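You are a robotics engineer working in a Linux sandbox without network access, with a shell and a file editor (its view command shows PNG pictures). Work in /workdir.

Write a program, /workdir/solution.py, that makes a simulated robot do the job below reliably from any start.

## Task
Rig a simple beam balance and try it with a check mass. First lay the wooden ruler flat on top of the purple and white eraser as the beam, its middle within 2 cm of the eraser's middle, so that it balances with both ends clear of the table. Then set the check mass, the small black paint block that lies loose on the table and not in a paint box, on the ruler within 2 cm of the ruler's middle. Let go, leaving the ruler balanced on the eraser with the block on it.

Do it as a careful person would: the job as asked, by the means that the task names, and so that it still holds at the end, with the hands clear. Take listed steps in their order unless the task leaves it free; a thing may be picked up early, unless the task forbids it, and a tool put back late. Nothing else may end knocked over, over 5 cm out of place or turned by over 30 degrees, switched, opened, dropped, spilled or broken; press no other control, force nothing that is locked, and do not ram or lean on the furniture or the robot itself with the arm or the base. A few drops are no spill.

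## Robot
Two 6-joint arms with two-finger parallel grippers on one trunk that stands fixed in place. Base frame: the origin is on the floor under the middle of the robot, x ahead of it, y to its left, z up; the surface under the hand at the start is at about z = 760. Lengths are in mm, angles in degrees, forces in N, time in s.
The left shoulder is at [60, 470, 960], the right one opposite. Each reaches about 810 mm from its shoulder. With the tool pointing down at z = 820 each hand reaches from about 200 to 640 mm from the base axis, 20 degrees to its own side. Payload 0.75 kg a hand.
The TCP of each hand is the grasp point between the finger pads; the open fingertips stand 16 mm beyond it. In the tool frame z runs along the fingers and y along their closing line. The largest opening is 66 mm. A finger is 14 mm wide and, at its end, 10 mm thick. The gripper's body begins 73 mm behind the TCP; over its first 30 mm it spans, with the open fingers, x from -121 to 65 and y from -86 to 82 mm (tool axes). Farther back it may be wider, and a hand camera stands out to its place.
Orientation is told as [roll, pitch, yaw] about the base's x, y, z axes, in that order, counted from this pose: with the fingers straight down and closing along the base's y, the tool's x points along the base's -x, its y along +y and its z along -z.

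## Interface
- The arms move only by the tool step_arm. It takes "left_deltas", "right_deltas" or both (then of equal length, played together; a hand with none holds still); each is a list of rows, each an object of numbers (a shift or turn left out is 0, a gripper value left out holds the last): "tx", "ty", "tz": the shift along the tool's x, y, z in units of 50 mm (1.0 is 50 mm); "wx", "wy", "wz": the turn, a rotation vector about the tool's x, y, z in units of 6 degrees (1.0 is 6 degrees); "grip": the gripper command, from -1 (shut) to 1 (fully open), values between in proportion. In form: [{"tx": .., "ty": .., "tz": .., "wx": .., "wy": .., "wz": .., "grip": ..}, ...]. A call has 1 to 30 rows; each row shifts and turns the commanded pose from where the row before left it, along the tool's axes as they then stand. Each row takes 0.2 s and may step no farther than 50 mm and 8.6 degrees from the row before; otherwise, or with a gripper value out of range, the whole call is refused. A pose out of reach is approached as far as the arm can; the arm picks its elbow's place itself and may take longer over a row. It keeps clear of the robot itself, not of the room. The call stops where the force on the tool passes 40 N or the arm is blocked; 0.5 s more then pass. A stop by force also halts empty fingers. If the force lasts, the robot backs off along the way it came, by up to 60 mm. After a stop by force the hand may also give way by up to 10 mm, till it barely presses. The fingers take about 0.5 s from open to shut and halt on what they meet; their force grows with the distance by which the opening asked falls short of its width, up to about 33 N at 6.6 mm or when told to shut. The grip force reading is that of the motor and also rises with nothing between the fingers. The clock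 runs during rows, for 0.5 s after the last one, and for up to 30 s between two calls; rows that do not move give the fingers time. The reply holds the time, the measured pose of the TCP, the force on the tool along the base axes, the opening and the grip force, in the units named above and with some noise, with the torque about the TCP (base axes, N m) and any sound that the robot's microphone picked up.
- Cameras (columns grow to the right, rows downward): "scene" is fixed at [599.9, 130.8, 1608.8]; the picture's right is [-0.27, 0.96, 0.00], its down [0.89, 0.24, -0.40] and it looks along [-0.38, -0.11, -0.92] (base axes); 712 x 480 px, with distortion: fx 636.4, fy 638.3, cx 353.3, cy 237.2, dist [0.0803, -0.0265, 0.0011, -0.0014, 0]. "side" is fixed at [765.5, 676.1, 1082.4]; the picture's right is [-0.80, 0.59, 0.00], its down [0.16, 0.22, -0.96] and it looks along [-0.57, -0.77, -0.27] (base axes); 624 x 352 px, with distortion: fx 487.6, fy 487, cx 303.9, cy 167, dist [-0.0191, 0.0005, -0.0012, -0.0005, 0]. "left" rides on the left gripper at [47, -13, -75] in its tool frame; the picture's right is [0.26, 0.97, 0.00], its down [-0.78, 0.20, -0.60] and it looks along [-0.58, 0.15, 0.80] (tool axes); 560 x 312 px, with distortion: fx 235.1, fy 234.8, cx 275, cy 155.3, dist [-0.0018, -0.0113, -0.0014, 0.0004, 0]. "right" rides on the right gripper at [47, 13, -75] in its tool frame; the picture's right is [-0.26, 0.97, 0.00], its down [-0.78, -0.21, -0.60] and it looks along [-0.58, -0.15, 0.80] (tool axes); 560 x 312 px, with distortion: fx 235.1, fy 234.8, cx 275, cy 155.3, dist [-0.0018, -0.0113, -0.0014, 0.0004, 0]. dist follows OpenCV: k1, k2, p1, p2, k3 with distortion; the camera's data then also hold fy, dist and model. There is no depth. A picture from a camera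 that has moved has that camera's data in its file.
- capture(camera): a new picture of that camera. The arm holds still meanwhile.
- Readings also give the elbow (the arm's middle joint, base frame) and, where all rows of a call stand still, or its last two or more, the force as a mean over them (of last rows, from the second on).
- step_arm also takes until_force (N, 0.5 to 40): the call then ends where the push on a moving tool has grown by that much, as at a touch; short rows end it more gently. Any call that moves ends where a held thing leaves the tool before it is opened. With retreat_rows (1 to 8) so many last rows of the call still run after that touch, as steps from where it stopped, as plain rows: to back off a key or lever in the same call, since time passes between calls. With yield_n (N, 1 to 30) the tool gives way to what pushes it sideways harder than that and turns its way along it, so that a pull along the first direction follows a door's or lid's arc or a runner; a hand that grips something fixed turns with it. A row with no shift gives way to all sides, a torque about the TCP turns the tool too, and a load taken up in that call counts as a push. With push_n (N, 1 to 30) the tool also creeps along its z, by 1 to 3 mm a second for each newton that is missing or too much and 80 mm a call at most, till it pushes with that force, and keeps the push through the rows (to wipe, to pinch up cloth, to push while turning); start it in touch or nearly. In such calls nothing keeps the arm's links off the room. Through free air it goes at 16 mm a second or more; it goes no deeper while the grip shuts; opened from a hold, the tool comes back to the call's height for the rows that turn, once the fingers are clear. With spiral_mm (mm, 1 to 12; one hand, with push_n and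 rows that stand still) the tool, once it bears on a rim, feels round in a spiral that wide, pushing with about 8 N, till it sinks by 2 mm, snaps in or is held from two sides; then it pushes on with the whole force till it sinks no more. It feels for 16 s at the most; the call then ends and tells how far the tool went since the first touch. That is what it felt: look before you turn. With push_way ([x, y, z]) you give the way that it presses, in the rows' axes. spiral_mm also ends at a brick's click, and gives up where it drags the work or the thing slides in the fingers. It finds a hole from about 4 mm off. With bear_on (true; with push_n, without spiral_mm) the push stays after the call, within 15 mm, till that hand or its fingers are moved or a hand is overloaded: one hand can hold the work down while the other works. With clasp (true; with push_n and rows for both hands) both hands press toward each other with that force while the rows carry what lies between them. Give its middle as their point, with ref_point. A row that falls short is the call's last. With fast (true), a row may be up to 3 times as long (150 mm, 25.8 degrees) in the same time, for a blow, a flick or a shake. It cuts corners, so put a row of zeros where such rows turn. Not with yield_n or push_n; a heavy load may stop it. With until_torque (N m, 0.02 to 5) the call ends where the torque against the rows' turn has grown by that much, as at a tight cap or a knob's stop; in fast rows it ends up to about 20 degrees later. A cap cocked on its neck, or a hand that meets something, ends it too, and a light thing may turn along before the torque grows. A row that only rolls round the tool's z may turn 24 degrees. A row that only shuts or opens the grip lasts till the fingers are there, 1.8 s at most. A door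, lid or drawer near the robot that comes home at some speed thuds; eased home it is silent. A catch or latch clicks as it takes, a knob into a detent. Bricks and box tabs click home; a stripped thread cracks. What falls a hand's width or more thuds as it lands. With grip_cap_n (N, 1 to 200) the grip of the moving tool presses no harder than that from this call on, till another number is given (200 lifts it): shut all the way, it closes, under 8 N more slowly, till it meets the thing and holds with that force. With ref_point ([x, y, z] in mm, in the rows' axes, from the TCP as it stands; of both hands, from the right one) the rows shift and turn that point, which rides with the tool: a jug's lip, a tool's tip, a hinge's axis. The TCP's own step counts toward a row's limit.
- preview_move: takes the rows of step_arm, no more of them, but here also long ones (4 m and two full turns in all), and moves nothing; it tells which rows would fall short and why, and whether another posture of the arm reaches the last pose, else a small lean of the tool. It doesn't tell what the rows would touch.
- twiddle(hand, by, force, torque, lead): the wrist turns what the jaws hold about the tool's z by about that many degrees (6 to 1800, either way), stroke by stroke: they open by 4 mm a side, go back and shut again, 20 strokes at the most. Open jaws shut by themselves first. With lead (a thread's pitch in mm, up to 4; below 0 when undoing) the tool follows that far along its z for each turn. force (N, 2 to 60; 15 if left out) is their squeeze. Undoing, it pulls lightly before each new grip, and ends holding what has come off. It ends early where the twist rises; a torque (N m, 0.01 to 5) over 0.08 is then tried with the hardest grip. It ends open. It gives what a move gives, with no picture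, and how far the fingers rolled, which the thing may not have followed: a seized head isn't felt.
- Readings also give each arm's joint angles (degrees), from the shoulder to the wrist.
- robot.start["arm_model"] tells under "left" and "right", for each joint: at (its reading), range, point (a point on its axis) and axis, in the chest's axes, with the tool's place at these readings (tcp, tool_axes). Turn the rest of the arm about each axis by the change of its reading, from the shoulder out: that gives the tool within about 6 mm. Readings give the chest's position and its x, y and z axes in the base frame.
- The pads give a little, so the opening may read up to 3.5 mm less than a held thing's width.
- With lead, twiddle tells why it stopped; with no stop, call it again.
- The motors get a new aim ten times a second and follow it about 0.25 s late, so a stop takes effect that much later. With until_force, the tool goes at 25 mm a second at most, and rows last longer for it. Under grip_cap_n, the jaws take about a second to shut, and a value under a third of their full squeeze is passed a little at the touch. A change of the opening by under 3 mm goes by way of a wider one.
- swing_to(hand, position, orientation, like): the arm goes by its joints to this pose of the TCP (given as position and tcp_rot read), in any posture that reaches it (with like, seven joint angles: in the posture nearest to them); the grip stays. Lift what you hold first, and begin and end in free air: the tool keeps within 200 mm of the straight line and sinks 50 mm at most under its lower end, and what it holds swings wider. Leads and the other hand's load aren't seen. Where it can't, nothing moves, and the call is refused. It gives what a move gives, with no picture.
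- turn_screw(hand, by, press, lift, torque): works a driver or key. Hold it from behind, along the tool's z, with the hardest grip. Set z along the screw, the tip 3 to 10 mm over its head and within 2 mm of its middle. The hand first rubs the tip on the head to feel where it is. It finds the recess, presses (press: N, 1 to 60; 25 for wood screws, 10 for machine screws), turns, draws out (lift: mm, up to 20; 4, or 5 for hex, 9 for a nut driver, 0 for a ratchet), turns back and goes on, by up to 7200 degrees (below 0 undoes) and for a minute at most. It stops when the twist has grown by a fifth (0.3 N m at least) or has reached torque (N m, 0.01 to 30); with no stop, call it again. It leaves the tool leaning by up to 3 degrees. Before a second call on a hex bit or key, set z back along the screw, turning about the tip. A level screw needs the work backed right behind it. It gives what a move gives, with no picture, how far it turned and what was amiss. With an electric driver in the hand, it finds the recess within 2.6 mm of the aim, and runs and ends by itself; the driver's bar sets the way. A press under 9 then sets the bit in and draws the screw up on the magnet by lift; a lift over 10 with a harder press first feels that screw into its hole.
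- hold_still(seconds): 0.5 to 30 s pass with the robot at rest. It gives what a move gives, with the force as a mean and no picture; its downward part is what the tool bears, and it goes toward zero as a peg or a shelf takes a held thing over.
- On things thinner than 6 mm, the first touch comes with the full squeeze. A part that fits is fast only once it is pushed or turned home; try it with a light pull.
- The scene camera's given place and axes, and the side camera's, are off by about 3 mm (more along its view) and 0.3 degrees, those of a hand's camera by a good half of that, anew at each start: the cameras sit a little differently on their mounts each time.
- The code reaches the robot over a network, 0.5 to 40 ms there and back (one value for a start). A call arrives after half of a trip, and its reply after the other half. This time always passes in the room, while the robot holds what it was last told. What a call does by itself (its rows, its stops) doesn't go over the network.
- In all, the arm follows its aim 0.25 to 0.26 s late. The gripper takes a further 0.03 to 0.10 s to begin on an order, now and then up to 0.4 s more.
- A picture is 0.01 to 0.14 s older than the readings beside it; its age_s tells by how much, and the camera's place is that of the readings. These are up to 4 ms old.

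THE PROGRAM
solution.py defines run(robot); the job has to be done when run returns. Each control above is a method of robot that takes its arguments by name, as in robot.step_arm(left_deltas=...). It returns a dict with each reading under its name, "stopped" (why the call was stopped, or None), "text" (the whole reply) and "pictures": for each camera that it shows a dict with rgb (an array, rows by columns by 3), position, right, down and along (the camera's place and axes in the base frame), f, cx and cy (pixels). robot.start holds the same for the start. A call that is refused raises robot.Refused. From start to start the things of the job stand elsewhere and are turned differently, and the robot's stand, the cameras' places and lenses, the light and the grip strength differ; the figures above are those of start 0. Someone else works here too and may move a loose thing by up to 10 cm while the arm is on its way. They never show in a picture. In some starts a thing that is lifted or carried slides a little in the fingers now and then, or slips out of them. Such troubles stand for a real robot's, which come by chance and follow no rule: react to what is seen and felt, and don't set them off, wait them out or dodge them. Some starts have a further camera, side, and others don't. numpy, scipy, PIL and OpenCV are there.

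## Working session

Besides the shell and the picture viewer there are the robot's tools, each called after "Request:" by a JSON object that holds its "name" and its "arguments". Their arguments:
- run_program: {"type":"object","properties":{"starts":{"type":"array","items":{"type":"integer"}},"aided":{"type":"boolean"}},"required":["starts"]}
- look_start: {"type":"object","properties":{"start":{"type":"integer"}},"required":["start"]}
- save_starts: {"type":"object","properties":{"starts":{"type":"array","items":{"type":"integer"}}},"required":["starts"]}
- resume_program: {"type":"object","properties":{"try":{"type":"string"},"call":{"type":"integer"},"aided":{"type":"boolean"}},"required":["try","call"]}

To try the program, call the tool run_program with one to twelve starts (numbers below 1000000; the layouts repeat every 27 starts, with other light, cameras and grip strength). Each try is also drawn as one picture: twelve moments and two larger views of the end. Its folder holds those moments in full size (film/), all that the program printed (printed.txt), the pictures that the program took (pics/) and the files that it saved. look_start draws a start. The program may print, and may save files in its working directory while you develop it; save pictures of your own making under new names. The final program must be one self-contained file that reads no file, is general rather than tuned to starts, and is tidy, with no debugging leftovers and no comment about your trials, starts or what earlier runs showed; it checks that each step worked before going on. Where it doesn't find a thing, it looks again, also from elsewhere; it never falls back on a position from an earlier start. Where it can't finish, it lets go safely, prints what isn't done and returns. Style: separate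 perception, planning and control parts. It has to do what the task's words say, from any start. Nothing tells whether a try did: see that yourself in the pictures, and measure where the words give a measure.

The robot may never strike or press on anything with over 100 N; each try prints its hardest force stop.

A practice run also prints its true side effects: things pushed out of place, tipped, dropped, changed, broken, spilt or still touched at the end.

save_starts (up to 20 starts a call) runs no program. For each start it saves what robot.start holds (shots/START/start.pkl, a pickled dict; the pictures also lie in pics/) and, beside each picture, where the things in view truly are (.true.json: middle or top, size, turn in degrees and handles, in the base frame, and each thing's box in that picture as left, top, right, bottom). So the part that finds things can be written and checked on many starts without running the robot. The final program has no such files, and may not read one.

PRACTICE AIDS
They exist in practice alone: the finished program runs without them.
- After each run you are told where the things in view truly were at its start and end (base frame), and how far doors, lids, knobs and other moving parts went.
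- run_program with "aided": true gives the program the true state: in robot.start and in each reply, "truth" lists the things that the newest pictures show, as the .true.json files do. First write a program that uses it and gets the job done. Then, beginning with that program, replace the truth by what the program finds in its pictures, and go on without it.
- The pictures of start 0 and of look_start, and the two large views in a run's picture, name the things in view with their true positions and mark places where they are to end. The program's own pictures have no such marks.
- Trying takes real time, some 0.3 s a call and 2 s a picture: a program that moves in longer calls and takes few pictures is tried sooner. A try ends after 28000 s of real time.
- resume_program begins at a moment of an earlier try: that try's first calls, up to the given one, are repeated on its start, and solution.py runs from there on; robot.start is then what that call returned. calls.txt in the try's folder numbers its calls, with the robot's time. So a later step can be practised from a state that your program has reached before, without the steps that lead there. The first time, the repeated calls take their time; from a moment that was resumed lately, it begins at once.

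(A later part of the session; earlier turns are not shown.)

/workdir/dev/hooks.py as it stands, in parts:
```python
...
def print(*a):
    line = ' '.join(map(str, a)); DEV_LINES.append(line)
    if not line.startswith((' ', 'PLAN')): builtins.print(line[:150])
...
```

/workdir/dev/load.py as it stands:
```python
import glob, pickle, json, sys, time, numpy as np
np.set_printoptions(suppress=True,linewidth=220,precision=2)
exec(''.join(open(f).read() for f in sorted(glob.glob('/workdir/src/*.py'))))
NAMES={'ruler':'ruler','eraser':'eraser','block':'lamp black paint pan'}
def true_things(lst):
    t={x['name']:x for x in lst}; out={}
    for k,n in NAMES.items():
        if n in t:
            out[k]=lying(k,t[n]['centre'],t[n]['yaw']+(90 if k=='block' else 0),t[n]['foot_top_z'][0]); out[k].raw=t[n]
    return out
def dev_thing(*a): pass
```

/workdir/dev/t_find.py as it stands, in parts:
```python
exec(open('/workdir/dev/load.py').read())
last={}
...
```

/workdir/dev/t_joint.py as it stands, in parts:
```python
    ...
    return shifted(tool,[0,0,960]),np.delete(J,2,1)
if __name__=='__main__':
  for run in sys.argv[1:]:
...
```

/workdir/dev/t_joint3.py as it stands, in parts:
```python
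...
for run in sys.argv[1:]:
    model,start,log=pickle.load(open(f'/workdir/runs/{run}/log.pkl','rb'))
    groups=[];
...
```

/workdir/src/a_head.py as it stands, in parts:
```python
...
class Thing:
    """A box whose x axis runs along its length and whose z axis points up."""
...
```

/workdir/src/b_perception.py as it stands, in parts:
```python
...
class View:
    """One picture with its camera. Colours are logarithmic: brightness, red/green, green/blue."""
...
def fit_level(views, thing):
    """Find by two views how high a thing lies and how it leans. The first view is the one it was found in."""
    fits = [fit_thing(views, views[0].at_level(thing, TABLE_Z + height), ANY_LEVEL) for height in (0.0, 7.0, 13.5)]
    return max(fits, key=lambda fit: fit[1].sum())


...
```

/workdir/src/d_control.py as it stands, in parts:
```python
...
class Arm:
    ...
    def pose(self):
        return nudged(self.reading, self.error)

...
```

```bash
cd /workdir && f=runs/006_start1/printed.txt; grep -n 'PLAN' $f | head -3; awk 'NR>=1' $f | grep -v '^   \. ' | sed 's/np.float64//g' | head -75 | cut -c1-170
```

```text
12:PLAN ruler right turn/offset/lean 180.0 20.0 8.0 -> eraser [432.3  22.4 773.5] -116
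107:PLAN ruler left turn/offset/lean 0.0 -30.0 -4.0 -> table [350.0 150.0 761.5] 75
188:PLAN ruler left turn/offset/lean 0.0 -30.0 -4.0 -> table [433.6  24.6 761.5] 64
      TRUE ruler [363.0, -85.0, 761.0] 174.0 0
      TRUE eraser [431.0, 17.0, 766.0] -17.0 0
      TRUE block [490.0, -192.0, 765.0] 116.0 0
  SCENE 0
   FIND ruler [364.2 -81.1 761.5] hd 174.5 tilt 0.0 [1.0] 0.85
   FIND eraser [432.3  22.4 766.0] hd -21.4 tilt 0.0 [0.91] 0.87
   FIND block [ 491.1 -188.8  765.0] hd 26.0 tilt 0.0 [1.0] 1.0
PLAN ruler right turn/offset/lean 180.0 20.0 8.0 -> eraser [432.3  22.4 773.5] -116
  LOOK 1 right True ((0.98), (0.02), 2) err [ 5.4 -6.0 -2.8 -0.8  2.6 -2.2] at [351.6 -81.7 830.8]
  SCENE 2
   CONFIRM ruler [364.5 -81.3 761.5] hd 174.5 tilt 0.0 [1.0, 0.99]
  LOOK 3 right True ((0.94), (0.07), 2) err [ 6.4 -7.3 -2.8 -1.0  2.4 -2.6] at [345.7 -82.0 772.7]
  SCENE 4
   CONFIRM ruler [364.4 -81.3 761.5] hd 174.6 tilt 0.0 [0.99, 1.0]
  LOOK 5 right True ((0.92), (0.1), 0) err [ 6.7 -7.5 -2.8 -1.0  2.3 -2.5] at [344.9 -78.3 758.6]
  SCENE 6
   CONFIRM ruler [364.3 -81.4 761.5] hd 174.6 tilt 0.0 [0.99, 0.99]
      TRUE ruler [363.0, -84.0, 762.0] 174.0 0
   HOLD [-19.2   0.0   0.2] [-179.7    8.5    0.2]
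      TRUE ruler [363.0, -85.0, 762.0] 174.0 0
      TRUE ruler [362.0, -86.0, 762.0] 175.0 0
      TRUE ruler [362.0, -85.0, 765.0] 175.0 0
      TRUE ruler [363.0, -82.0, 770.0] 175.0 1
      TRUE ruler [362.0, -85.0, 797.0] 175.0 0
      TRUE ruler [431.0, 28.0, 821.0] -116.0 2
      TRUE ruler [430.0, 24.0, 801.0] -116.0 1
  LOOK 7 right True ((0.68), (0.04), 2) err [ 4.1 -2.7 -2.6 -0.6  3.0 -1.5] at [422.3  11.5 798.0]
  SCENE 8
   HELD ruler [431.0  28.1 800.6] hd -115.4 tilt 1.1 [0.99, 1.0]
   HOLD [-18.9  -0.8   0.3] [-179.8    8.2    0.2]
      TRUE ruler [432.0, 19.0, 787.0] -116.0 0
  LOOK 9 right True ((0.7), (0.06), 0) err [ 4.6 -2.9 -2.6 -0.6  3.0 -1.6] at [424.3   6.5 784.0]
  SCENE 10
      TRUE ruler [432.0, 19.0, 786.0] -116.0 0
   HELD ruler [432.9  22.8 786.1] hd -116.2 tilt 0.5 [1.0, 1.0]
   HOLD [-18.5  -0.5   0.7] [-179.8    8.1    0.1]
      TRUE ruler [430.0, 16.0, 777.0] -117.0 1
      TRUE ruler [432.0, 17.0, 777.0] -117.0 1
      TRUE ruler [433.0, 20.0, 777.0] -117.0 0
      TRUE ruler [432.0, 19.0, 773.0] -117.0 0
      TRUE ruler [431.0, 18.0, 773.0] -116.0 0
      TRUE ruler [432.0, 20.0, 773.0] -116.0 0
   touched [ 0.7  1.3 -1.2]
      TRUE ruler [432.0, 21.0, 773.0] -116.0 1
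      TRUE ruler [432.0, 21.0, 773.0] -116.0 0
  SCENE 11
   FIND ruler [435.1  27.3 761.5] hd 63.6 tilt 0.0 [0.78] 0.81
   FIND block [ 491.1 -188.8  765.0] hd 26.3 tilt 0.0 [1.0] 0.99
  LOOK 12 left True ((0.96), (0.01), 2) err [ 9.3 10.8  0.7  4.7 -1.3 -6.2] at [330.6  92.0 845.7]
   INSPECT ruler [433.6  24.6 772.5] hd 63.6 tilt 2.1 [0.99, 0.97]
PLAN ruler left turn/offset/lean 0.0 -30.0 -4.0 -> table [350.0 150.0 761.5] 75
  LOOK 13 left True ((0.82), (0.02), 2) err [ 6.2 10.7 -2.7  5.1 -1.1 -5.5] at [445.9  49.9 830.3]
  SCENE 14
   CONFIRM ruler [433.7  24.8 772.5] hd 63.6 tilt 2.1 [1.0, 0.99]
  LOOK 15 left True ((0.95), (0.04), 0) err [ 5.3 10.5 -2.8  5.0 -1.0 -5.9] at [446.5  51.0 784.9]
  SCENE 16
   CONFIRM ruler [433.8  24.9 772.5] hd 63.5 tilt 2.1 [0.99, 0.99]
  LOOK 17 left True ((0.95), (0.08), 0) err [ 5.2 10.5 -2.8  5.0 -0.9 -6.1] at [447.3  51.5 761.8]
  SCENE 18
   CONFIRM ruler [434.0  24.9 772.5] hd 63.5 tilt 2.1 [0.76, 0.99]
      TRUE ruler [430.0, 22.0, 773.0] -116.0 0
   HOLD [30.6  0.0 -8.8] [-178.2    3.9  179.6]
      TRUE ruler [429.0, 23.0, 773.0] -116.0 1
      TRUE ruler [430.0, 23.0, 773.0] -116.0 0
      TRUE ruler [429.0, 23.0, 774.0] -116.0 1
      TRUE ruler [430.0, 21.0, 777.0] -116.0 1
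      TRUE ruler [429.0, 22.0, 794.0] -116.0 1
      TRUE ruler [348.0, 140.0, 807.0] -107.0 2
      TRUE ruler [346.0, 144.0, 804.0] -106.0 2
      TRUE ruler [345.0, 146.0, 802.0] -107.0 2
  LOOK 19 left False ((0.4), (0.21), 2) err [ 5.2 10.5 -2.8  5.0 -0.9 -6.1] at [357.3 179.6 791.4]
  SCENE 20
   HELD ruler [346.8 154.9 794.5] hd 73.8 tilt 3.5 [0.87, 1.0]
   HOLD [26.8  3.4 -1.3] [-178.3    7.3 -179.3]
   FIND eraser [432.1  22.3 766.0] hd -20.8 tilt 0.0 [0.9] 0.87
```

```bash
cd /workdir && f=runs/006_start10/printed.txt;  grep -v '^   \. ' $f | sed 's/np.float64//g' | awk '/TRUE/{if(++n>1 && $2==last) {buf=$0; next}} {if(buf){print buf; buf=""}; if(/TRUE/) last=$2; else {n=0; last=""}; print}' | head -110 | cut -c1-150
```

```text
      TRUE ruler [371.0, 189.0, 761.0] -16.0 0
      TRUE eraser [288.0, 111.0, 766.0] -179.0 0
      TRUE block [332.0, -171.0, 765.0] -74.0 0
  SCENE 0
   FIND ruler [365.3 193.7 761.5] hd 164.0 tilt 0.0 [0.99] 0.99
   FIND eraser [283.0 116.5 766.0] hd -178.9 tilt 0.0 [0.98] 0.87
   FIND block [ 327.8 -166.2  765.0] hd 15.7 tilt 0.0 [1.0] 0.99
PLAN ruler left turn/offset/lean 180.0 0.0 0.0 -> eraser [283.0 116.5 773.5] 106
  LOOK 1 left True ((0.97), (0.02), 2) err [ 0.2  2.5 -3.2  2.3 -2.3 -3.6] at [369.2 190.9 829.4]
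  SCENE 2
   CONFIRM ruler [365.2 193.7 761.5] hd 164.0 tilt 0.0 [0.99, 1.0]
  LOOK 3 left True ((0.99), (0.05), 2) err [-1.7  2.4 -4.2  2.1 -1.9 -4.1] at [363.4 193.2 770.3]
  SCENE 4
   CONFIRM ruler [365.2 193.7 761.5] hd 164.0 tilt 0.0 [1.0, 1.0]
  LOOK 5 left True ((0.99), (0.08), 0) err [-2.1  1.7 -4.6  2.1 -1.9 -4.1] at [366.7 191.6 757.2]
  SCENE 6
   CONFIRM ruler [365.0 193.6 761.5] hd 164.0 tilt 0.0 [1.0, 1.0]
      TRUE ruler [371.0, 188.0, 762.0] -16.0 0
   HOLD [ 1.9  0.0 -4.3] [179.9   0.4  -0.0]
      TRUE ruler [368.0, 188.0, 762.0] -16.0 0
      TRUE ruler [287.0, 108.0, 799.0] -74.0 1
  LOOK 7 left True ((0.78), (0.09), 2) err [-2.1  0.0 -5.2  1.5 -2.4 -3.9] at [283.0 111.4 794.0]
  SCENE 8
      TRUE ruler [287.0, 108.0, 798.0] -74.0 1
   HELD ruler [282.0 112.5 796.7] hd 105.8 tilt 1.4 [0.99, 1.0]
   HOLD [ 1.3 -0.7 -2.7] [179.9  -0.3   0.2]
      TRUE ruler [286.0, 114.0, 783.0] -74.0 1
      TRUE ruler [288.0, 112.0, 783.0] -74.0 1
  LOOK 9 left True ((0.86), (0.09), 0) err [-2.3 -0.0 -4.9  1.5 -2.3 -4.0] at [284.4 115.6 778.7]
  SCENE 10
   HELD ruler [283.3 116.2 782.0] hd 106.4 tilt 0.5 [1.0, 1.0]
   HOLD [ 1.0 -0.9 -3.3] [179.9   0.1  -0.0]
      TRUE ruler [289.0, 109.0, 782.0] -74.0 0
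      TRUE ruler [288.0, 111.0, 773.0] -74.0 0
      TRUE eraser [288.0, 109.0, 766.0] -179.0 0
   touched [ 0.6 -1.0 -1.5]
      TRUE ruler [287.0, 111.0, 773.0] -74.0 0
      TRUE eraser [293.0, 111.0, 766.0] -178.0 0
      TRUE ruler [285.0, 113.0, 773.0] -74.0 0
      TRUE eraser [292.0, 113.0, 766.0] -178.0 0
  SCENE 11
   FIND ruler [280.8 120.1 761.5] hd 106.1 tilt 0.0 [1.0] 0.7
   FIND block [ 327.8 -166.3  765.0] hd 15.1 tilt 0.0 [1.0] 0.99
  LOOK 12 left True ((0.53), (0.05), 2) err [-2.3  4.5 -4.6  1.7 -3.4 -2.7] at [251.0  -6.7 845.0]
   INSPECT ruler [280.2 117.6 772.3] hd 106.2 tilt 1.3 [1.0, 1.0]
PLAN block right turn/offset/lean 0.0 0.0 20.0 -> ruler [280.1 117.3 780.0] 76
  LOOK 13 right True ((0.94), (0.03), 2) err [-9.7  4.2  0.6  0.4  0.6  3.2] at [ 322.8 -158.0  835.0]
   CONFIRM block [ 327.9 -165.9  765.0] hd 15.4 tilt 0.0 [0.98]
  LOOK 14 right True ((0.97), (0.08), 2) err [-9.8  3.5  0.6  0.3  0.6  3.0] at [ 328.6 -166.4  782.0]
   CONFIRM block [ 327.8 -166.1  765.0] hd 15.5 tilt 0.0 [0.98]
  LOOK 15 right True ((0.97), (0.13), 0) err [-9.5  3.3  0.6  0.1  0.5  2.9] at [ 330.5 -164.8  766.6]
   CONFIRM block [ 328.0 -166.1  765.0] hd 13.7 tilt 0.0 [0.71]
      TRUE block [332.0, -172.0, 765.0] -75.0 0
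   HOLD [1.1 0.0 0.7] [ 179.3  -20.2 -178.3]
      TRUE block [332.0, -171.0, 768.0] -75.0 0
      TRUE block [289.0, 112.0, 807.0] -12.0 2
  LOOK 16 right True ((0.81), (0.07), 2) err [-7.6  3.3  4.2  1.7  0.1  3.8] at [282.6 118.5 808.7]
  SCENE 17
   HELD block [284.6 118.2 806.0] hd 78.0 tilt 2.1 [0.61]
   HOLD [ 0.9 -2.0  2.6] [ 179.5  -19.6 -179.0]
   BEAM ruler [280.0 117.4 773.5] hd 106.2 tilt 0.0 [0.43, 1.0]
      TRUE block [287.0, 111.0, 788.0] -13.0 0
  LOOK 18 right True ((0.75), (0.15), 0) err [-7.6  3.3  3.9  1.7  0.1  3.8] at [280.4 117.1 788.5]
  SCENE 19
   HELD block [282.1 116.9 786.1] hd 77.3 tilt 0.4 [0.59]
   HOLD [ 0.7 -1.7  2.4] [ 179.6  -19.9 -179.3]
   BEAM ruler [279.8 117.3 773.5] hd 106.1 tilt 0.0 [0.32, 1.0]
      TRUE block [287.0, 112.0, 786.0] -13.0 1
      TRUE block [287.0, 114.0, 779.0] -13.0 0
   touched [ 0.5  2.1 -1.1]
      TRUE block [287.0, 113.0, 779.0] -13.0 0
      TRUE ruler [288.0, 112.0, 773.0] -74.0 0
      TRUE block [289.0, 112.0, 779.0] -13.0 0
      TRUE ruler [283.0, 113.0, 773.0] -74.0 0
      TRUE block [286.0, 113.0, 779.0] -14.0 0
      TRUE block [286.0, 112.0, 779.0] -13.0 0
      TRUE ruler [282.0, 112.0, 773.0] -74.0 0
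      TRUE eraser [292.0, 112.0, 766.0] -178.0 0
      TRUE block [285.0, 112.0, 779.0] -14.0 0
      TRUE ruler [281.0, 110.0, 773.0] -74.0 0
      TRUE block [284.0, 109.0, 779.0] -13.0 0
  SCENE 20
   FIND ruler [276.8 116.9 761.5] hd 106.5 tilt 0.0 [1.0] 0.7
   FIND block [279.9 117.6 765.0] hd 77.8 tilt 0.0 [1.0] 0.78
  LOOK 21 left True ((0.53), (0.04), 0) err [-2.1  4.5 -5.1  1.7 -3.4 -2.7] at [248.1 -10.6 843.0]
   INSPECT ruler [276.2 114.5 772.8] hd 106.5 tilt 1.7 [1.0, 1.0]
   INSPECT block [279.1 114.0 779.9] hd 77.5 tilt 1.3 [1.0, 0.96]
PLAN block left turn/offset/lean 270.0 0.0 0.0 -> table [415.0  60.0 765.0] 75
  LOOK 22 left True ((0.99), (0.01), 2) err [-0.0  2.5 -4.6  1.9 -2.9 -3.3] at [284.2 107.2 860.7]
   CONFIRM block [279.4 114.0 779.9] hd 76.5 tilt 0.0 [0.93]
  LOOK 23 left True ((0.98), (0.04), 2) err [-0.6  1.9 -5.1  1.6 -2.6 -3.9] at [278.3 113.7 791.3]
   CONFIRM block [279.1 114.0 779.9] hd 76.6 tilt 0.0 [0.91]
  LOOK 24 left True ((0.97), (0.05), 0) err [-1.2  1.9 -4.9  1.6 -2.5 -4.0] at [279.1 114.2 779.2]
   CONFIRM block [279.1 114.1 779.9] hd 76.3 tilt 0.0 [0.83]
   HOLD [-1.2  0.0 -2.1] [179.9   0.1  90.1]
      TRUE block [282.0, 110.0, 779.0] -13.0 0
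      TRUE block [420.0, 57.0, 800.0] -13.0 1
  LOOK 25 left True ((1.0), (0.02), 2) err [-1.3  3.2 -5.1  2.4 -2.8 -2.8] at [413.5  62.9 798.2]
  SCENE 26
      TRUE block [420.0, 57.0, 799.0] -13.0 1
   HELD block [415.9  62.2 797.5] hd 76.0 tilt 0.8 [0.72]
   HOLD [-2.5 -0.1  0.8] [179.9  -1.9  90.3]
      TRUE block [420.0, 53.0, 778.0] -15.0 0
      TRUE block [419.0, 55.0, 773.0] -15.0 0
  LOOK 27 left True ((0.95), (0.04), 0) err [-1.7  2.7 -5.2  2.3 -2.7 -3.0] at [413.0  60.3 771.7]
  SCENE 28
   HELD block [416.1  59.8 769.5] hd 75.2 tilt 1.5 [0.5]
   HOLD [-3.1  0.3  2.2] [179.9  -1.5  89.7]
      TRUE block [419.0, 56.0, 770.0] -15.0 0
      TRUE block [420.0, 54.0, 765.0] -14.0 0
```

```bash
cd /workdir && f=runs/006_start10/printed.txt; n=$(grep -n 'LOOK 9 ' $f | cut -d: -f1); sed -n "$n,+34p" $f | sed 's/np.float64//g; s/ T \[[^]]*\]//' | cut -c1-130; n=$(grep -n 'LOOK 14 ' $f | cut -d: -f1); sed -n "$n,+22p" $f | sed 's/np.float64//g; s/ T \[[^]]*\]//' | cut -c1-130;  n=$(grep -n 'LOOK 18 ' $f | cut -d: -f1); sed -n "$n,+38p" $f | sed 's/np.float64//g; s/ T \[[^]]*\]//' | cut -c1-130
```

```text
  LOOK 9 left True ((0.86), (0.09), 0) err [-2.3 -0.0 -4.9  1.5 -2.3 -4.0] at [284.4 115.6 778.7]
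  SCENE 10
   HELD ruler [283.3 116.2 782.0] hd 106.4 tilt 0.5 [1.0, 1.0]
   HOLD [ 1.0 -0.9 -3.3] [179.9   0.1  -0.0]
   . l 66.5 n 2 [285.1 112.7 778.1] [ -0.1  -0.4 -74.3] F [3.0, -3.7, 4.7] gap 32.9 32.4  
      TRUE ruler [289.0, 109.0, 782.0] -74.0 0
   . l 67.5 n 2 [284.6 115.2 776.0] [ -0.2  -0.2 -74.0] F [0.0, -0.5, 2.5] gap 32.9 32.5  
      TRUE ruler [288.0, 112.0, 780.0] -74.0 0
   . l 68.4 n 2 [283.7 116.8 774.6] [ -0.2   0.0 -73.9] F [1.7, -3.0, 4.5] gap 32.9 32.5  
      TRUE ruler [287.0, 113.0, 779.0] -74.0 0
   . l 69.4 n 2 [283.5 117.2 772.1] [ -0.3   0.2 -73.8] F [-0.7, 0.9, 5.3] gap 32.9 32.9  
      TRUE ruler [287.0, 114.0, 776.0] -74.0 1
   . l 70.3 n 2 [284.2 116.4 769.8] [  0.1  -0.1 -73.9] F [-0.9, 3.0, 5.3] gap 32.9 32.5  
      TRUE ruler [288.0, 112.0, 774.0] -74.0 0
   . l 71.2 n 2 [284.5 114.9 768.8] [ -0.0  -0.4 -73.9] F [0.2, 1.0, 6.8] gap 32.9 32.5  
      TRUE ruler [288.0, 111.0, 773.0] -74.0 0
      TRUE eraser [288.0, 109.0, 766.0] -179.0 0
   . l 72.2 n 2 [284.5 114.9 768.8] [ -0.0  -0.4 -74.0] F [-5.0, 7.2, 4.6] gap 32.9 32.6  
   . l 73.1 n 2 [284.6 114.9 768.7] [ -0.0  -0.4 -74.0] F [-5.3, 8.1, 11.4] gap 32.9 32.1  
   . l 74.0 n 2 [284.7 114.8 768.7] [ -0.2  -0.5 -73.9] F [-6.8, 7.3, 13.7] gap 32.9 32.8  
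   touched [ 0.6 -1.0 -1.5]
   . l 75.0 n 2 [284.7 114.7 768.9] [ -0.2  -0.5 -73.6] F [2.9, -4.9, -0.9] gap 32.9 32.2  
   . l 76.7 n 4 [284.9 114.9 769.0] [ -0.2  -0.5 -73.6] F [1.3, -3.9, -1.5] gap 40.7 0.2  
      TRUE ruler [287.0, 111.0, 773.0] -74.0 0
      TRUE eraser [293.0, 111.0, 766.0] -178.0 0
   . l 78.2 n 4 [284.9 115.1 769.0] [ -0.1  -0.4 -73.7] F [0.0, -1.0, -2.0] gap 56.8 0.0  
   . l 79.2 n 2 [286.0 114.1 768.7] [  0.1  -0.8 -73.7] F [5.6, -9.7, 1.5] gap 56.8 0.1  
   . l 80.1 n 2 [284.0 116.5 769.1] [ -0.3  -0.1 -73.9] F [3.3, -5.0, -7.0] gap 56.8 0.0  
      TRUE ruler [285.0, 113.0, 773.0] -74.0 0
      TRUE eraser [292.0, 113.0, 766.0] -178.0 0
   . l 81.1 n 2 [283.9 117.6 769.1] [ -0.3   0.2 -73.3] F [0.3, -0.4, -8.2] gap 56.8 0.1  
   . l 82.0 n 2 [284.7 116.5 771.3] [ -0.2   0.2 -73.2] F [-0.3, 1.0, -9.7] gap 56.8 0.0  
   . l 82.9 n 2 [285.5 114.1 776.3] [  0.1  -0.5 -73.9] F [5.5, -5.1, -7.6] gap 56.8 0.0  
   . l 84.7 n 6 [282.9 116.8 819.7] [ -0.0  -0.5 -74.0] F [-0.4, 1.0, -9.2] gap 56.8 0.0  
   . l 85.8 n 3 [283.4 116.6 820.2] [  0.1  -0.5 -74.0] F [-0.5, 1.0, -8.8] gap 65.9 0.0  
  LOOK 14 right True ((0.97), (0.08), 2) err [-9.8  3.5  0.6  0.3  0.6  3.0] at [ 328.6 -166.4  782.0]
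   CONFIRM block [ 327.8 -166.1  765.0] hd 15.5 tilt 0.0 [0.98]
   . r 128.8 n 2 [ 328.3 -167.0  771.1] [ -0.3 -20.0  15.4] F [0.9, 3.7, 6.8] gap 45.1 0.1  
   . r 129.7 n 2 [ 327.7 -166.2  769.7] [  0.0 -19.9  15.4] F [2.0, 3.2, 6.7] gap 45.1 0.1  
   . r 130.7 n 2 [ 327.0 -167.0  766.5] [ -0.3 -19.7  15.6] F [-1.0, -1.6, 5.5] gap 45.1 0.0  
   . r 131.6 n 2 [ 328.3 -165.2  764.9] [  0.3 -20.2  15.3] F [1.1, 1.7, 4.8] gap 45.1 0.2  
   . r 132.5 n 2 [ 327.7 -166.2  762.5] [ -0.1 -20.0  15.8] F [0.6, 2.2, 4.3] gap 45.1 0.0  
   . r 133.5 n 2 [ 327.7 -166.1  762.4] [  0.0 -20.0  15.7] F [-4.1, -3.1, 10.6] gap 44.8 0.0  
   . r 134.4 n 2 [ 328.2 -165.0  762.6] [  0.4 -20.2  15.1] F [-3.6, -0.8, 14.4] gap 45.2 0.0  
   . r 135.4 n 2 [ 328.2 -164.9  762.5] [  0.3 -20.3  15.3] F [-6.6, -4.5, 14.8] gap 45.0 0.5  
   . r 136.3 n 2 [ 329.5 -165.2  763.0] [ -0.2 -20.6  16.0] F [-2.3, -0.6, -5.1] gap 45.0 0.1  
   . r 137.2 n 2 [ 328.4 -165.4  762.4] [  0.2 -20.2  15.1] F [0.1, 0.2, -8.2] gap 45.0 0.2  
   . r 138.2 n 2 [ 328.3 -165.1  763.8] [  0.4 -20.2  15.0] F [1.7, 4.2, -9.4] gap 45.0 0.1  
   . r 139.1 n 2 [ 330.1 -164.6  766.6] [  0.3 -20.7  15.3] F [7.4, 10.5, -7.9] gap 45.0 0.0  
  LOOK 15 right True ((0.97), (0.13), 0) err [-9.5  3.3  0.6  0.1  0.5  2.9] at [ 330.5 -164.8  766.6]
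   CONFIRM block [ 328.0 -166.1  765.0] hd 13.7 tilt 0.0 [0.71]
   . r 141.3 n 6 [ 328.5 -164.9  766.1] [  0.1 -20.2  15.3] F [3.5, 6.0, -1.9] gap 20.3 33.2  
      TRUE block [332.0, -172.0, 765.0] -75.0 0
   HOLD [1.1 0.0 0.7] [ 179.3  -20.2 -178.3]
   . r 142.2 n 2 [ 328.6 -164.9  766.2] [  0.2 -20.2  15.3] F [3.2, 6.0, -1.8] gap 20.3 33.1  
   . r 143.2 n 2 [ 328.6 -164.5  769.5] [  0.4 -20.2  15.2] F [3.1, 3.4, -9.9] gap 20.3 32.8  
      TRUE block [332.0, -171.0, 768.0] -75.0 0
   . r 144.1 n 2 [ 329.6 -165.9  773.7] [ -0.1 -20.5  15.2] F [3.3, 4.1, -9.2] gap 20.3 32.9  
  LOOK 18 right True ((0.75), (0.15), 0) err [-7.6  3.3  3.9  1.7  0.1  3.8] at [280.4 117.1 788.5]
  SCENE 19
   HELD block [282.1 116.9 786.1] hd 77.3 tilt 0.4 [0.59]
   HOLD [ 0.7 -1.7  2.4] [ 179.6  -19.9 -179.3]
   BEAM ruler [279.8 117.3 773.5] hd 106.1 tilt 0.0 [0.32, 1.0]
   . r 156.1 n 2 [280.5 118.5 787.3] [  0.2 -20.5  77.9] F [-9.6, -24.3, 1.8] gap 20.3 32.8  
      TRUE block [287.0, 112.0, 786.0] -13.0 1
   . r 157.0 n 2 [280.2 119.3 786.3] [  0.4 -20.4  77.3] F [-5.5, -14.7, 3.3] gap 20.3 32.2  
      TRUE block [286.0, 113.0, 786.0] -13.0 0
   . r 158.0 n 2 [279.8 118.0 784.8] [  0.2 -19.9  77.6] F [-6.7, -17.4, 1.8] gap 20.3 33.2  
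      TRUE block [286.0, 112.0, 784.0] -13.0 0
   . r 158.9 n 2 [280.2 120.0 785.1] [  0.1 -20.5  77.9] F [-0.3, -0.4, 3.1] gap 20.3 32.9  
      TRUE block [287.0, 113.0, 784.0] -13.0 1
   . r 159.8 n 2 [281.0 118.6 782.8] [ -0.3 -20.3  78.0] F [3.4, 5.6, 2.6] gap 20.3 33.0  
      TRUE block [287.0, 112.0, 782.0] -13.0 1
   . r 160.8 n 2 [280.3 118.0 780.3] [ -0.1 -20.4  77.9] F [4.9, 13.3, 6.3] gap 20.3 32.9  
      TRUE block [287.0, 111.0, 779.0] -13.0 1
   . r 161.7 n 2 [279.5 117.7 780.1] [  0.3 -20.2  77.6] F [-8.9, -21.8, 4.8] gap 20.3 32.6  
      TRUE block [286.0, 111.0, 779.0] -13.0 0
   . r 162.6 n 2 [279.8 119.1 780.3] [  0.4 -20.4  77.7] F [-9.5, -22.4, 5.5] gap 20.3 33.2  
      TRUE block [286.0, 113.0, 779.0] -13.0 0
   . r 163.6 n 2 [280.4 119.6 780.3] [  0.3 -20.5  77.8] F [-2.0, -6.4, 9.0] gap 20.3 32.6  
      TRUE block [287.0, 113.0, 779.0] -13.0 0
   . r 164.5 n 2 [280.9 120.2 780.0] [  0.1 -20.8  77.4] F [3.8, 10.4, 9.2] gap 20.3 32.6  
      TRUE block [287.0, 114.0, 779.0] -13.0 0
   . r 165.4 n 2 [280.7 120.1 780.0] [  0.1 -20.9  77.7] F [7.1, 20.5, 9.8] gap 20.3 32.6  
   touched [ 0.5  2.1 -1.1]
   . r 166.4 n 2 [280.9 119.7 780.0] [  0.0 -20.8  77.7] F [2.5, 8.0, 2.8] gap 20.3 32.9  
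      TRUE block [287.0, 113.0, 779.0] -13.0 0
   . r 168.1 n 4 [281.1 116.2 776.7] [ -0.2 -20.3  77.8] F [2.7, 7.2, 2.0] gap 28.3 0.1  
      TRUE ruler [288.0, 112.0, 773.0] -74.0 0
      TRUE block [289.0, 112.0, 779.0] -13.0 0
   . r 169.7 n 4 [281.6 115.8 776.5] [ -0.1 -20.2  77.7] F [5.3, 11.7, 2.2] gap 44.3 0.1  
      TRUE ruler [283.0, 113.0, 773.0] -74.0 0
      TRUE block [286.0, 113.0, 779.0] -14.0 0
   . r 170.6 n 2 [281.4 115.3 776.4] [ -0.1 -20.1  77.8] F [3.2, 7.8, 0.4] gap 44.3 0.0  
      TRUE block [286.0, 112.0, 779.0] -13.0 0
   . r 171.5 n 2 [281.4 114.6 776.5] [ -0.1 -19.9  77.6] F [2.6, 6.3, -3.1] gap 44.2 0.1  
      TRUE ruler [282.0, 112.0, 773.0] -74.0 0
```

```bash
cd /workdir && for s in 0 1; do f=runs/006_start$s/printed.txt; for n in $(grep -n 'lost its load' $f | cut -d: -f1); do echo "=== $s $n"; sed -n "$((n-14)),$((n))p" $f | sed 's/np.float64//g; s/ T \[[^]]*\]//' | cut -c1-260; done; done
```

```text
=== 0 84
   CONFIRM ruler [364.2 267.2 761.5] hd 93.6 tilt 0.0 [0.74, 0.98]
   . l 82.3 n 6 [364.7 262.3 762.6] [  0.7  -4.5 -86.0] F [2.4, -0.1, -0.1] gap 32.7 32.9  
      TRUE ruler [366.0, 261.0, 762.0] 93.0 0
   HOLD [5.0 0.0 0.7] [-179.3    4.5    0.5]
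   . l 83.2 n 2 [364.9 262.3 762.6] [  0.8  -4.6 -86.1] F [10.8, -6.0, -0.8] gap 32.7 33.0  
   . l 84.2 n 2 [364.9 262.5 763.5] [  0.8  -4.5 -86.1] F [9.2, -5.4, -5.7] gap 32.7 32.4  
      TRUE ruler [366.0, 261.0, 763.0] 93.0 0
   . l 85.1 n 2 [363.1 263.4 767.4] [  0.4  -4.3 -86.1] F [3.9, -3.5, -10.9] gap 32.7 33.0  
      TRUE ruler [364.0, 262.0, 767.0] 93.0 0
   . l 86.6 n 5 [361.2 264.3 799.6] [  0.3  -4.3 -86.0] F [-1.9, 0.5, -11.3] gap 32.7 32.1  
      TRUE ruler [363.0, 263.0, 799.0] 94.0 0
   . l 89.0 n 18 [417.9 180.5 805.3] [  1.4  -4.7 -69.0] F [13.7, -11.6, -5.2] gap 0.0 25.2 stopped in row 10 (left hand): the held thing left the tool; the commanded pose is now the measured one 
      TRUE ruler [410.0, 182.0, 761.0] 102.0 0
      TRUE eraser [475.0, 76.0, 766.0] -60.0 0
Looking again: the left hand has lost its load.
=== 0 142
  LOOK 18 left True ((0.93), (0.08), 0) err [-1.1  3.1 -0.0  0.8 -1.6 -3.2] at [410.2 186.3 761.7]
  SCENE 19
   CONFIRM ruler [409.1 187.6 762.4] hd 101.8 tilt 3.2 [0.93, 1.0]
   . l 143.3 n 6 [413.4 186.3 762.1] [  0.7  -0.8 -78.8] F [-6.5, 5.0, 0.2] gap 32.9 32.8  
      TRUE ruler [414.0, 183.0, 762.0] 101.0 1
   HOLD [ 2.1  0.0 -0.4] [-176.2    0.7   -0.5]
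   . l 144.2 n 2 [413.9 186.2 762.2] [  0.8  -0.8 -78.8] F [3.6, -3.1, -3.2] gap 32.9 32.6  
   . l 145.1 n 2 [413.9 186.3 762.4] [  0.8  -0.8 -78.8] F [10.8, -9.1, -7.6] gap 32.9 32.7  
   . l 146.0 n 2 [413.6 186.2 766.4] [  0.8  -0.9 -78.8] F [12.8, -9.2, -9.3] gap 32.9 32.5  
      TRUE ruler [414.0, 183.0, 766.0] 101.0 1
   . l 147.6 n 5 [410.0 188.8 796.0] [  0.4  -0.3 -78.8] F [-2.1, 1.8, -10.5] gap 32.9 33.0  
      TRUE ruler [411.0, 186.0, 796.0] 102.0 1
   . l 150.0 n 16 [385.2  86.9 805.8] [  2.7  -0.9 -76.8] F [13.8, -16.5, -4.4] gap 0.2 25.5 stopped in row 10 (left hand): the held thing left the tool; the commanded pose is now the measured one 
      TRUE ruler [403.0, 139.0, 761.0] 100.0 0
Looking again: the left hand has lost its load.
=== 1 1462
   . l 1136.7 n 6 [350.2  63.0 762.1] [-0.4 -3.9 75.8] F [0.6, -0.3, 3.2] gap 32.7 24.8  
      TRUE ruler [350.0, 70.0, 762.0] -105.0 0
   HOLD [-11.3   0.0   1.4] [-179.7   -3.9 -179.5]
   . l 1137.7 n 2 [349.8  62.7 762.3] [-0.3 -3.8 76.2] F [2.5, -4.5, -1.9] gap 32.7 24.6  
   . l 1138.6 n 2 [350.5  63.2 762.5] [-0.5 -4.0 76.0] F [8.0, -10.8, -4.4] gap 32.7 25.2  
      TRUE ruler [351.0, 70.0, 762.0] -105.0 0
   . l 1139.5 n 2 [349.8  64.1 763.0] [-0.4 -4.2 75.9] F [7.3, -9.6, -8.2] gap 32.7 24.1  
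      TRUE ruler [350.0, 71.0, 762.0] -105.0 0
   . l 1140.5 n 2 [349.0  63.7 764.7] [-0.0 -4.0 75.4] F [7.4, -11.8, -8.6] gap 32.7 24.7  
      TRUE ruler [349.0, 71.0, 764.0] -105.0 0
   . l 1141.4 n 2 [349.2  65.0 767.2] [-0.2 -4.3 75.8] F [4.0, -5.5, -9.1] gap 32.7 24.4  
      TRUE ruler [350.0, 72.0, 767.0] -105.0 0
   . l 1143.7 n 5 [349.6  63.2 801.1] [-0.3 -3.9 75.8] F [-2.8, 2.6, -0.3] gap 0.0 18.9 stopped in row 5 (left hand): the held thing left the tool; the commanded pose is now the measured one 
      TRUE ruler [348.0, 69.0, 761.0] -105.0 0
Looking again: the left hand has lost its load.
=== 1 1518
   . l 1194.9 n 6 [347.0  60.8 762.4] [-0.6 -3.4 76.1] F [-2.8, 5.3, 1.5] gap 33.1 25.0  
      TRUE ruler [347.0, 68.0, 762.0] -104.0 0
   HOLD [-12.3   0.0   1.6] [-179.5   -3.4 -179.4]
   . l 1195.8 n 2 [347.1  60.4 762.5] [-0.9 -3.3 76.1] F [10.7, -14.9, -1.2] gap 33.1 24.5  
   . l 1196.8 n 2 [345.7  61.8 762.8] [-0.4 -3.6 76.3] F [-1.4, 1.0, -5.7] gap 33.1 24.3  
      TRUE ruler [346.0, 69.0, 762.0] -104.0 0
   . l 1197.7 n 2 [344.7  62.6 763.7] [-0.1 -3.9 76.4] F [-3.6, 5.8, -6.2] gap 33.1 24.6  
      TRUE ruler [345.0, 70.0, 763.0] -104.0 1
   . l 1198.6 n 2 [345.8  61.9 764.2] [-0.4 -3.8 76.0] F [0.2, -1.4, -7.0] gap 33.1 24.7  
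      TRUE ruler [346.0, 70.0, 763.0] -104.0 0
   . l 1199.5 n 2 [346.8  60.6 766.6] [-0.6 -3.5 76.0] F [3.9, -7.0, -6.5] gap 33.1 24.8  
      TRUE ruler [347.0, 68.0, 765.0] -104.0 0
   . l 1201.8 n 5 [346.9  60.6 802.4] [-0.6 -3.2 76.0] F [-2.4, 1.2, 0.4] gap 0.1 17.6 stopped in row 5 (left hand): the held thing left the tool; the commanded pose is now the measured one 
      TRUE ruler [345.0, 68.0, 761.0] -102.0 0
Looking again: the left hand has lost its load.
```

```bash
cd /workdir && cat > dev/t_log.py <<'EOF'
exec(open('/workdir/dev/load.py').read())
def load(run): return pickle.load(open(f'/workdir/runs/{run}/log.pkl','rb'))
def view_of(e):
    v=View(e['pic'])
    if 'pose' in e: v.pose=e['pose']
    return v
def show(run,idx,out,cols=3):
    L=load(run); t=[cv2.resize(np.ascontiguousarray(L[i]['pic']['rgb'][...,::-1]),(560,340)) for i in idx]
    for im,i in zip(t,idx): cv2.putText(im,str(i),(5,20),0,0.7,(0,0,255),2)
    while len(t)%cols: t.append(t[0]*0)
    cv2.imwrite(out,np.vstack([np.hstack(t[i:i+cols]) for i in range(0,len(t),cols)]))
if __name__=='__main__': show(sys.argv[1],list(map(int,sys.argv[2:])),'/workdir/v/log.png',min(3,len(sys.argv)-2))
EOF
python3 dev/t_log.py 006_start1 11 12 19 20 189 190; grep -h 'LOOK' runs/006_start*/printed.txt | sed 's/np.float64//g' | awk '{print $4,$5,$6}' | tr -d '(),' | sort -k2 -n | head -24 | tr '\n' ';'; echo; grep -h touched runs/006_start*/printed.txt | tr '\n' ';'; echo; grep -h 'INSPECT' runs/006*/printed.txt
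```

```text
False 0.24 1.11;False 0.27 1.44;False 0.33 0.28;False 0.4 0.21;False 0.43 0.23;False 0.44 0.22;True 0.52 0.05;True 0.52 0.05;True 0.53 0.04;True 0.53 0.04;True 0.53 0.05;True 0.59 0.3;True 0.68 0.04;True 0.7 0.06;True 0.72 0.11;True 0.72 0.23;True 0.73 0.17;True 0.74 0.11;True 0.74 0.12;True 0.75 0.08;True 0.75 0.15;True 0.75 0.17;True 0.76 0.12;True 0.77 0.08;
   touched [ 0.9 -1.6 -0.4];   touched [1.2 2.0 0.1];   touched [ 0.1 -0.4 -1.0];   touched [ 0.7  1.3 -1.2];   touched [ 0.8 -1.0  9.9];   touched [0.4 0.6 9.3];   touched [ 0.5 -1.0  8.2];   touched [-0.4 -1.7  9.2];   touched [ 2.4 -0.1 11.2];   touched [0.0 1.4 4.8];   touched [ 0.7 -0.3 -0.9];   touched [0.8 2.4 2.0];   touched [ 0.6 -1.0 -1.5];   touched [ 0.5  2.1 -1.1];   touched [-0.1 -0.5  0.5];   touched [ 0.8 -1.5 -0.4];   touched [1.3 0.9 1.9];
   INSPECT ruler [409.3 187.4 762.4] hd 101.8 tilt 3.2 [1.0, 1.0]
   INSPECT ruler [475.8  79.1 773.1] hd 130.5 tilt 0.8 [1.0, 1.0]
   INSPECT ruler [475.8  79.1 773.2] hd 130.5 tilt 1.2 [1.0, 1.0]
   INSPECT ruler [475.7  79.2 773.0] hd 130.5 tilt 0.9 [1.0, 1.0]
   INSPECT ruler [475.8  79.1 773.1] hd 130.5 tilt 0.7 [1.0, 1.0]
   INSPECT block [476.5  81.1 779.9] hd 136.0 tilt 2.7 [1.0, 0.75]
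   INSPECT ruler [433.6  24.6 772.5] hd 63.6 tilt 2.1 [0.99, 0.97]
   INSPECT ruler [433.1  23.6 772.5] hd 64.0 tilt 2.4 [1.0, 0.9]
   INSPECT ruler [438.2  19.6 772.0] hd 60.9 tilt 2.1 [0.99, 0.94]
   INSPECT ruler [440.6  17.6 772.5] hd 60.2 tilt 2.5 [0.99, 0.94]
   INSPECT ruler [442.7  14.8 772.6] hd 56.7 tilt 3.3 [1.0, 0.94]
   INSPECT ruler [445.8  14.7 772.5] hd 59.1 tilt 2.8 [0.99, 0.97]
   INSPECT ruler [449.8  15.2 772.6] hd 60.3 tilt 2.9 [1.0, 0.94]
   INSPECT ruler [453.6  13.8 772.8] hd 62.0 tilt 3.1 [1.0, 0.94]
   INSPECT ruler [436.2  20.3 773.6] hd 137.5 tilt 0.8 [0.99, 1.0]
   INSPECT ruler [436.2  20.2 773.6] hd 137.6 tilt 0.4 [0.99, 0.86]
   INSPECT block [437.1  21.2 779.4] hd 135.1 tilt 2.2 [1.0, 1.0]
   INSPECT ruler [280.2 117.6 772.3] hd 106.2 tilt 1.3 [1.0, 1.0]
   INSPECT ruler [276.2 114.5 772.8] hd 106.5 tilt 1.7 [1.0, 1.0]
   INSPECT block [279.1 114.0 779.9] hd 77.5 tilt 1.3 [1.0, 0.96]
   INSPECT ruler [276.2 114.4 772.4] hd 106.5 tilt 1.7 [1.0, 0.99]
   INSPECT ruler [276.5 111.0 772.5] hd 106.0 tilt 1.4 [1.0, 0.99]
   INSPECT ruler [276.5 111.1 772.4] hd 106.0 tilt 1.2 [1.0, 0.99]
   INSPECT block [276.8 110.1 779.3] hd 98.7 tilt 2.7 [0.98, 0.96]
   INSPECT ruler [476.6  36.5 773.5] hd 120.4 tilt 0.8 [0.93, 0.93]
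   INSPECT ruler [476.2  36.4 774.1] hd 120.6 tilt 0.9 [0.89, 0.89]
   INSPECT block [478.4  38.7 780.2] hd 129.4 tilt 1.1 [0.98, 0.87]
```

View /workdir/v/log.png

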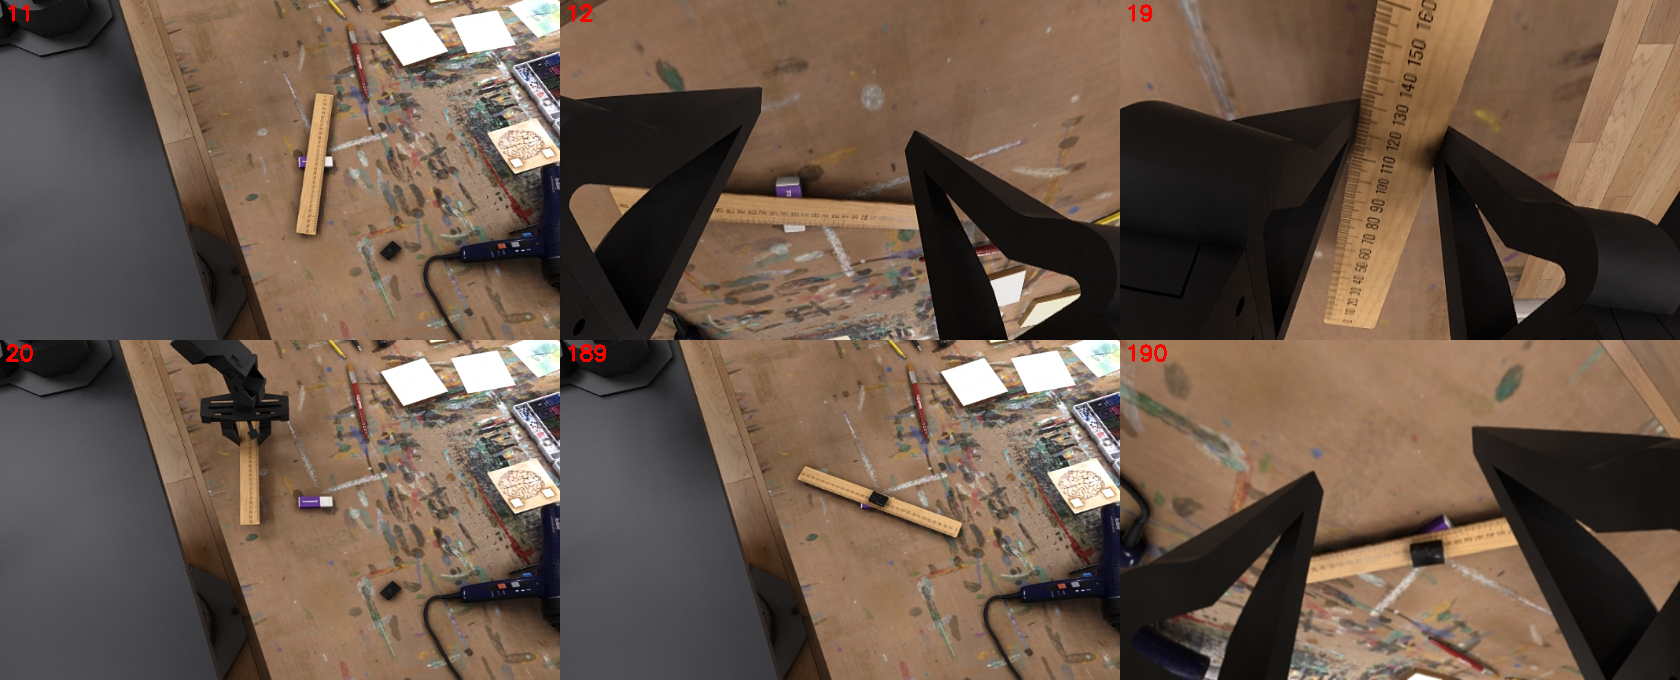

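```bash
cd /workdir && cat > dev/t_insp.py <<'EOF'
import sys; sys.path.insert(0,'/workdir/dev')
from t_log import *
import re
for run in sys.argv[1:]:
    L=load(run)
    f=f'/workdir/runs/{run}/'+('dev.txt' if glob.glob(f'/workdir/runs/{run}/dev.txt') else 'printed.txt')
    lines=open(f).read().split('\n'); 
    for n,l in enumerate(lines):
        if 'INSPECT ruler' in l:
            i=[int(x.split()[1]) for x in lines[:n] if x.startswith('  LOOK')][-1]
            j=max(k for k in range(i) if L[k]['cam']=='scene')
            sc,v=view_of(L[j]),view_of(L[i])
            g=Thing('ruler',dict(L[i]['things'])['ruler'])
            r,sh=fit_level([sc,v],g)
            tr=[t for t in L[i]['truth'] if t['name']=='ruler'] if L[i]['truth'] else []
            print(run,i,r.centre,'slope %.2f roll %.2f'%tuple(np.degrees(np.arcsin(r.pose[2,:2]))),sh,[(t['centre'],t['tilt']) for t in tr])
EOF
python3 dev/t_insp.py 006_start0 006_start1 006_start4 006_start10; grep -B1 -A3 'False' runs/006_start*/printed.txt | grep -v '   \. ' | sed 's/np.float64//g' | cut -c1-170
```

```text
006_start0 13 [409.28 187.42 762.41] slope -0.09 roll 3.17 [1. 1.] [([410.0, 182.0, 761.0], 0)]
006_start0 32 [475.76  79.13 773.14] slope 0.02 roll 0.78 [1. 1.] [([476.0, 74.0, 773.0], 0)]
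006_start0 37 [475.77  79.11 773.22] slope 0.01 roll 1.17 [1. 1.] [([476.0, 74.0, 773.0], 0)]
006_start0 46 [475.72  79.17 773.03] slope -0.01 roll 0.88 [1. 1.] [([476.0, 74.0, 773.0], 0)]
006_start0 55 [475.79  79.11 773.11] slope 0.04 roll 0.74 [1. 1.] [([476.0, 74.0, 773.0], 0)]
006_start1 12 [433.64  24.6  772.51] slope -0.13 roll 2.06 [0.99 0.97] [([432.0, 21.0, 773.0], 0)]
006_start1 32 [433.12  23.64 772.48] slope -0.06 roll 2.45 [1.  0.9] [([432.0, 20.0, 773.0], 0)]
006_start1 48 [438.19  19.62 772.05] slope 0.04 roll 2.13 [0.99 0.94] [([437.0, 15.0, 773.0], 0)]
006_start1 64 [440.6   17.6  772.47] slope -0.00 roll 2.54 [0.99 0.94] [([439.0, 14.0, 773.0], 0)]
006_start1 80 [442.73  14.76 772.6 ] slope 0.06 roll 3.26 [1.   0.94] [([441.0, 11.0, 773.0], 0)]
006_start1 104 [445.83  14.72 772.53] slope -0.02 roll 2.82 [0.99 0.97] [([445.0, 11.0, 773.0], 0)]
006_start1 128 [449.79  15.16 772.56] slope 0.01 roll 2.88 [1.   0.94] [([449.0, 11.0, 773.0], 0)]
006_start1 144 [453.56  13.85 772.76] slope -0.11 roll 3.07 [1.   0.94] [([452.0, 10.0, 773.0], 0)]
006_start1 181 [436.21  20.28 773.56] slope 0.20 roll 0.77 [0.99 1.  ] [([435.0, 17.0, 773.0], 0)]
006_start1 190 [436.2   20.24 773.59] slope 0.21 roll 0.33 [0.99 0.86] [([435.0, 17.0, 773.0], 0)]
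006_start4 15 [476.59  36.55 773.52] slope -0.61 roll 0.55 [0.93 0.93] [([469.0, 37.0, 773.0], 0)]
006_start4 24 [476.21  36.41 774.1 ] slope -0.37 roll 0.83 [0.89 0.89] [([469.0, 37.0, 773.0], 0)]
006_start10 12 [280.17 117.57 772.27] slope 0.09 roll 1.30 [1. 1.] [([285.0, 113.0, 773.0], 0)]
006_start10 21 [276.23 114.45 772.76] slope -0.06 roll 1.66 [1. 1.] [([281.0, 110.0, 773.0], 0)]
006_start10 30 [276.25 114.41 772.42] slope -0.02 roll 1.66 [1.   0.99] [([281.0, 110.0, 773.0], 0)]
006_start10 54 [276.5  111.03 772.51] slope 0.06 roll 1.40 [1.   0.99] [([282.0, 106.0, 773.0], 0)]
006_start10 63 [276.5  111.1  772.44] slope 0.12 roll 1.19 [1.   0.99] [([282.0, 106.0, 773.0], 0)]
runs/006_start0/printed.txt-      TRUE ruler [476.0, 75.0, 803.0] 131.0 1
runs/006_start0/printed.txt:  LOOK 27 left False ((0.27), (1.44), 2) err [-1.6  3.1 -0.7  0.8 -1.8 -3.0] at [477.2  78.3 803.1]
runs/006_start0/printed.txt-  SCENE 28
runs/006_start0/printed.txt-      TRUE ruler [476.0, 75.0, 802.0] 131.0 1
runs/006_start0/printed.txt-   HELD ruler [475.5  81.5 807.0] hd 131.8 tilt 3.6 [0.09, 0.98]
--
runs/006_start1/printed.txt-      TRUE ruler [345.0, 146.0, 802.0] -107.0 2
runs/006_start1/printed.txt:  LOOK 19 left False ((0.4), (0.21), 2) err [ 5.2 10.5 -2.8  5.0 -0.9 -6.1] at [357.3 179.6 791.4]
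runs/006_start1/printed.txt-  SCENE 20
runs/006_start1/printed.txt-   HELD ruler [346.8 154.9 794.5] hd 73.8 tilt 3.5 [0.87, 1.0]
runs/006_start1/printed.txt-   HOLD [26.8  3.4 -1.3] [-178.3    7.3 -179.3]
--
runs/006_start1/printed.txt-      TRUE ruler [347.0, 145.0, 804.0] -106.0 2
runs/006_start1/printed.txt:  LOOK 39 left False ((0.43), (0.23), 2) err [ 5.1 10.5 -2.8  5.0 -0.9 -6.1] at [359.3 177.5 791.7]
runs/006_start1/printed.txt-  SCENE 40
runs/006_start1/printed.txt-   HELD ruler [349.2 154.7 796.2] hd 74.6 tilt 1.3 [0.86, 1.0]
runs/006_start1/printed.txt-   HOLD [24.9  3.6 -2.8] [-177.8    5.4 -179.5]
--
runs/006_start1/printed.txt-      TRUE ruler [345.0, 146.0, 800.0] -107.0 2
runs/006_start1/printed.txt:  LOOK 55 left False ((0.33), (0.28), 2) err [ 4.9 10.1 -2.8  5.0 -1.0 -6.0] at [357.5 178.4 789.6]
runs/006_start1/printed.txt-      TRUE ruler [345.0, 147.0, 800.0] -107.0 2
runs/006_start1/printed.txt-  SCENE 56
runs/006_start1/printed.txt-   HELD ruler [347.0 155.5 791.5] hd 73.2 tilt 4.4 [0.87, 1.0]
--
runs/006_start1/printed.txt-      TRUE ruler [344.0, 145.0, 802.0] -106.0 3
runs/006_start1/printed.txt:  LOOK 71 left False ((0.44), (0.22), 2) err [ 5.0 10.4 -2.8  5.1 -1.0 -5.9] at [356.8 177.7 789.3]
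runs/006_start1/printed.txt-  SCENE 72
runs/006_start1/printed.txt-   HELD ruler [346.4 154.5 793.6] hd 74.6 tilt 1.2 [0.86, 1.0]
runs/006_start1/printed.txt-   HOLD [25.3  3.8 -2.8] [-177.2    5.3 -179.5]
--
runs/006_start1/printed.txt-      TRUE ruler [350.0, 70.0, 767.0] -105.0 3
runs/006_start1/printed.txt:  LOOK 153 right False ((0.24), (1.11), 2) err [ 5.2 -4.6 -3.1 -1.1  2.7 -1.9] at [340.7  38.9 761.8]
runs/006_start1/printed.txt-  SCENE 154
runs/006_start1/printed.txt-   HELD ruler [350.1  74.7 768.0] hd 75.4 tilt 2.0 [1.0, 1.0]
runs/006_start1/printed.txt-   HOLD [-37.3  -0.6   4.2] [-176.9  -14.1 -179.6]
```

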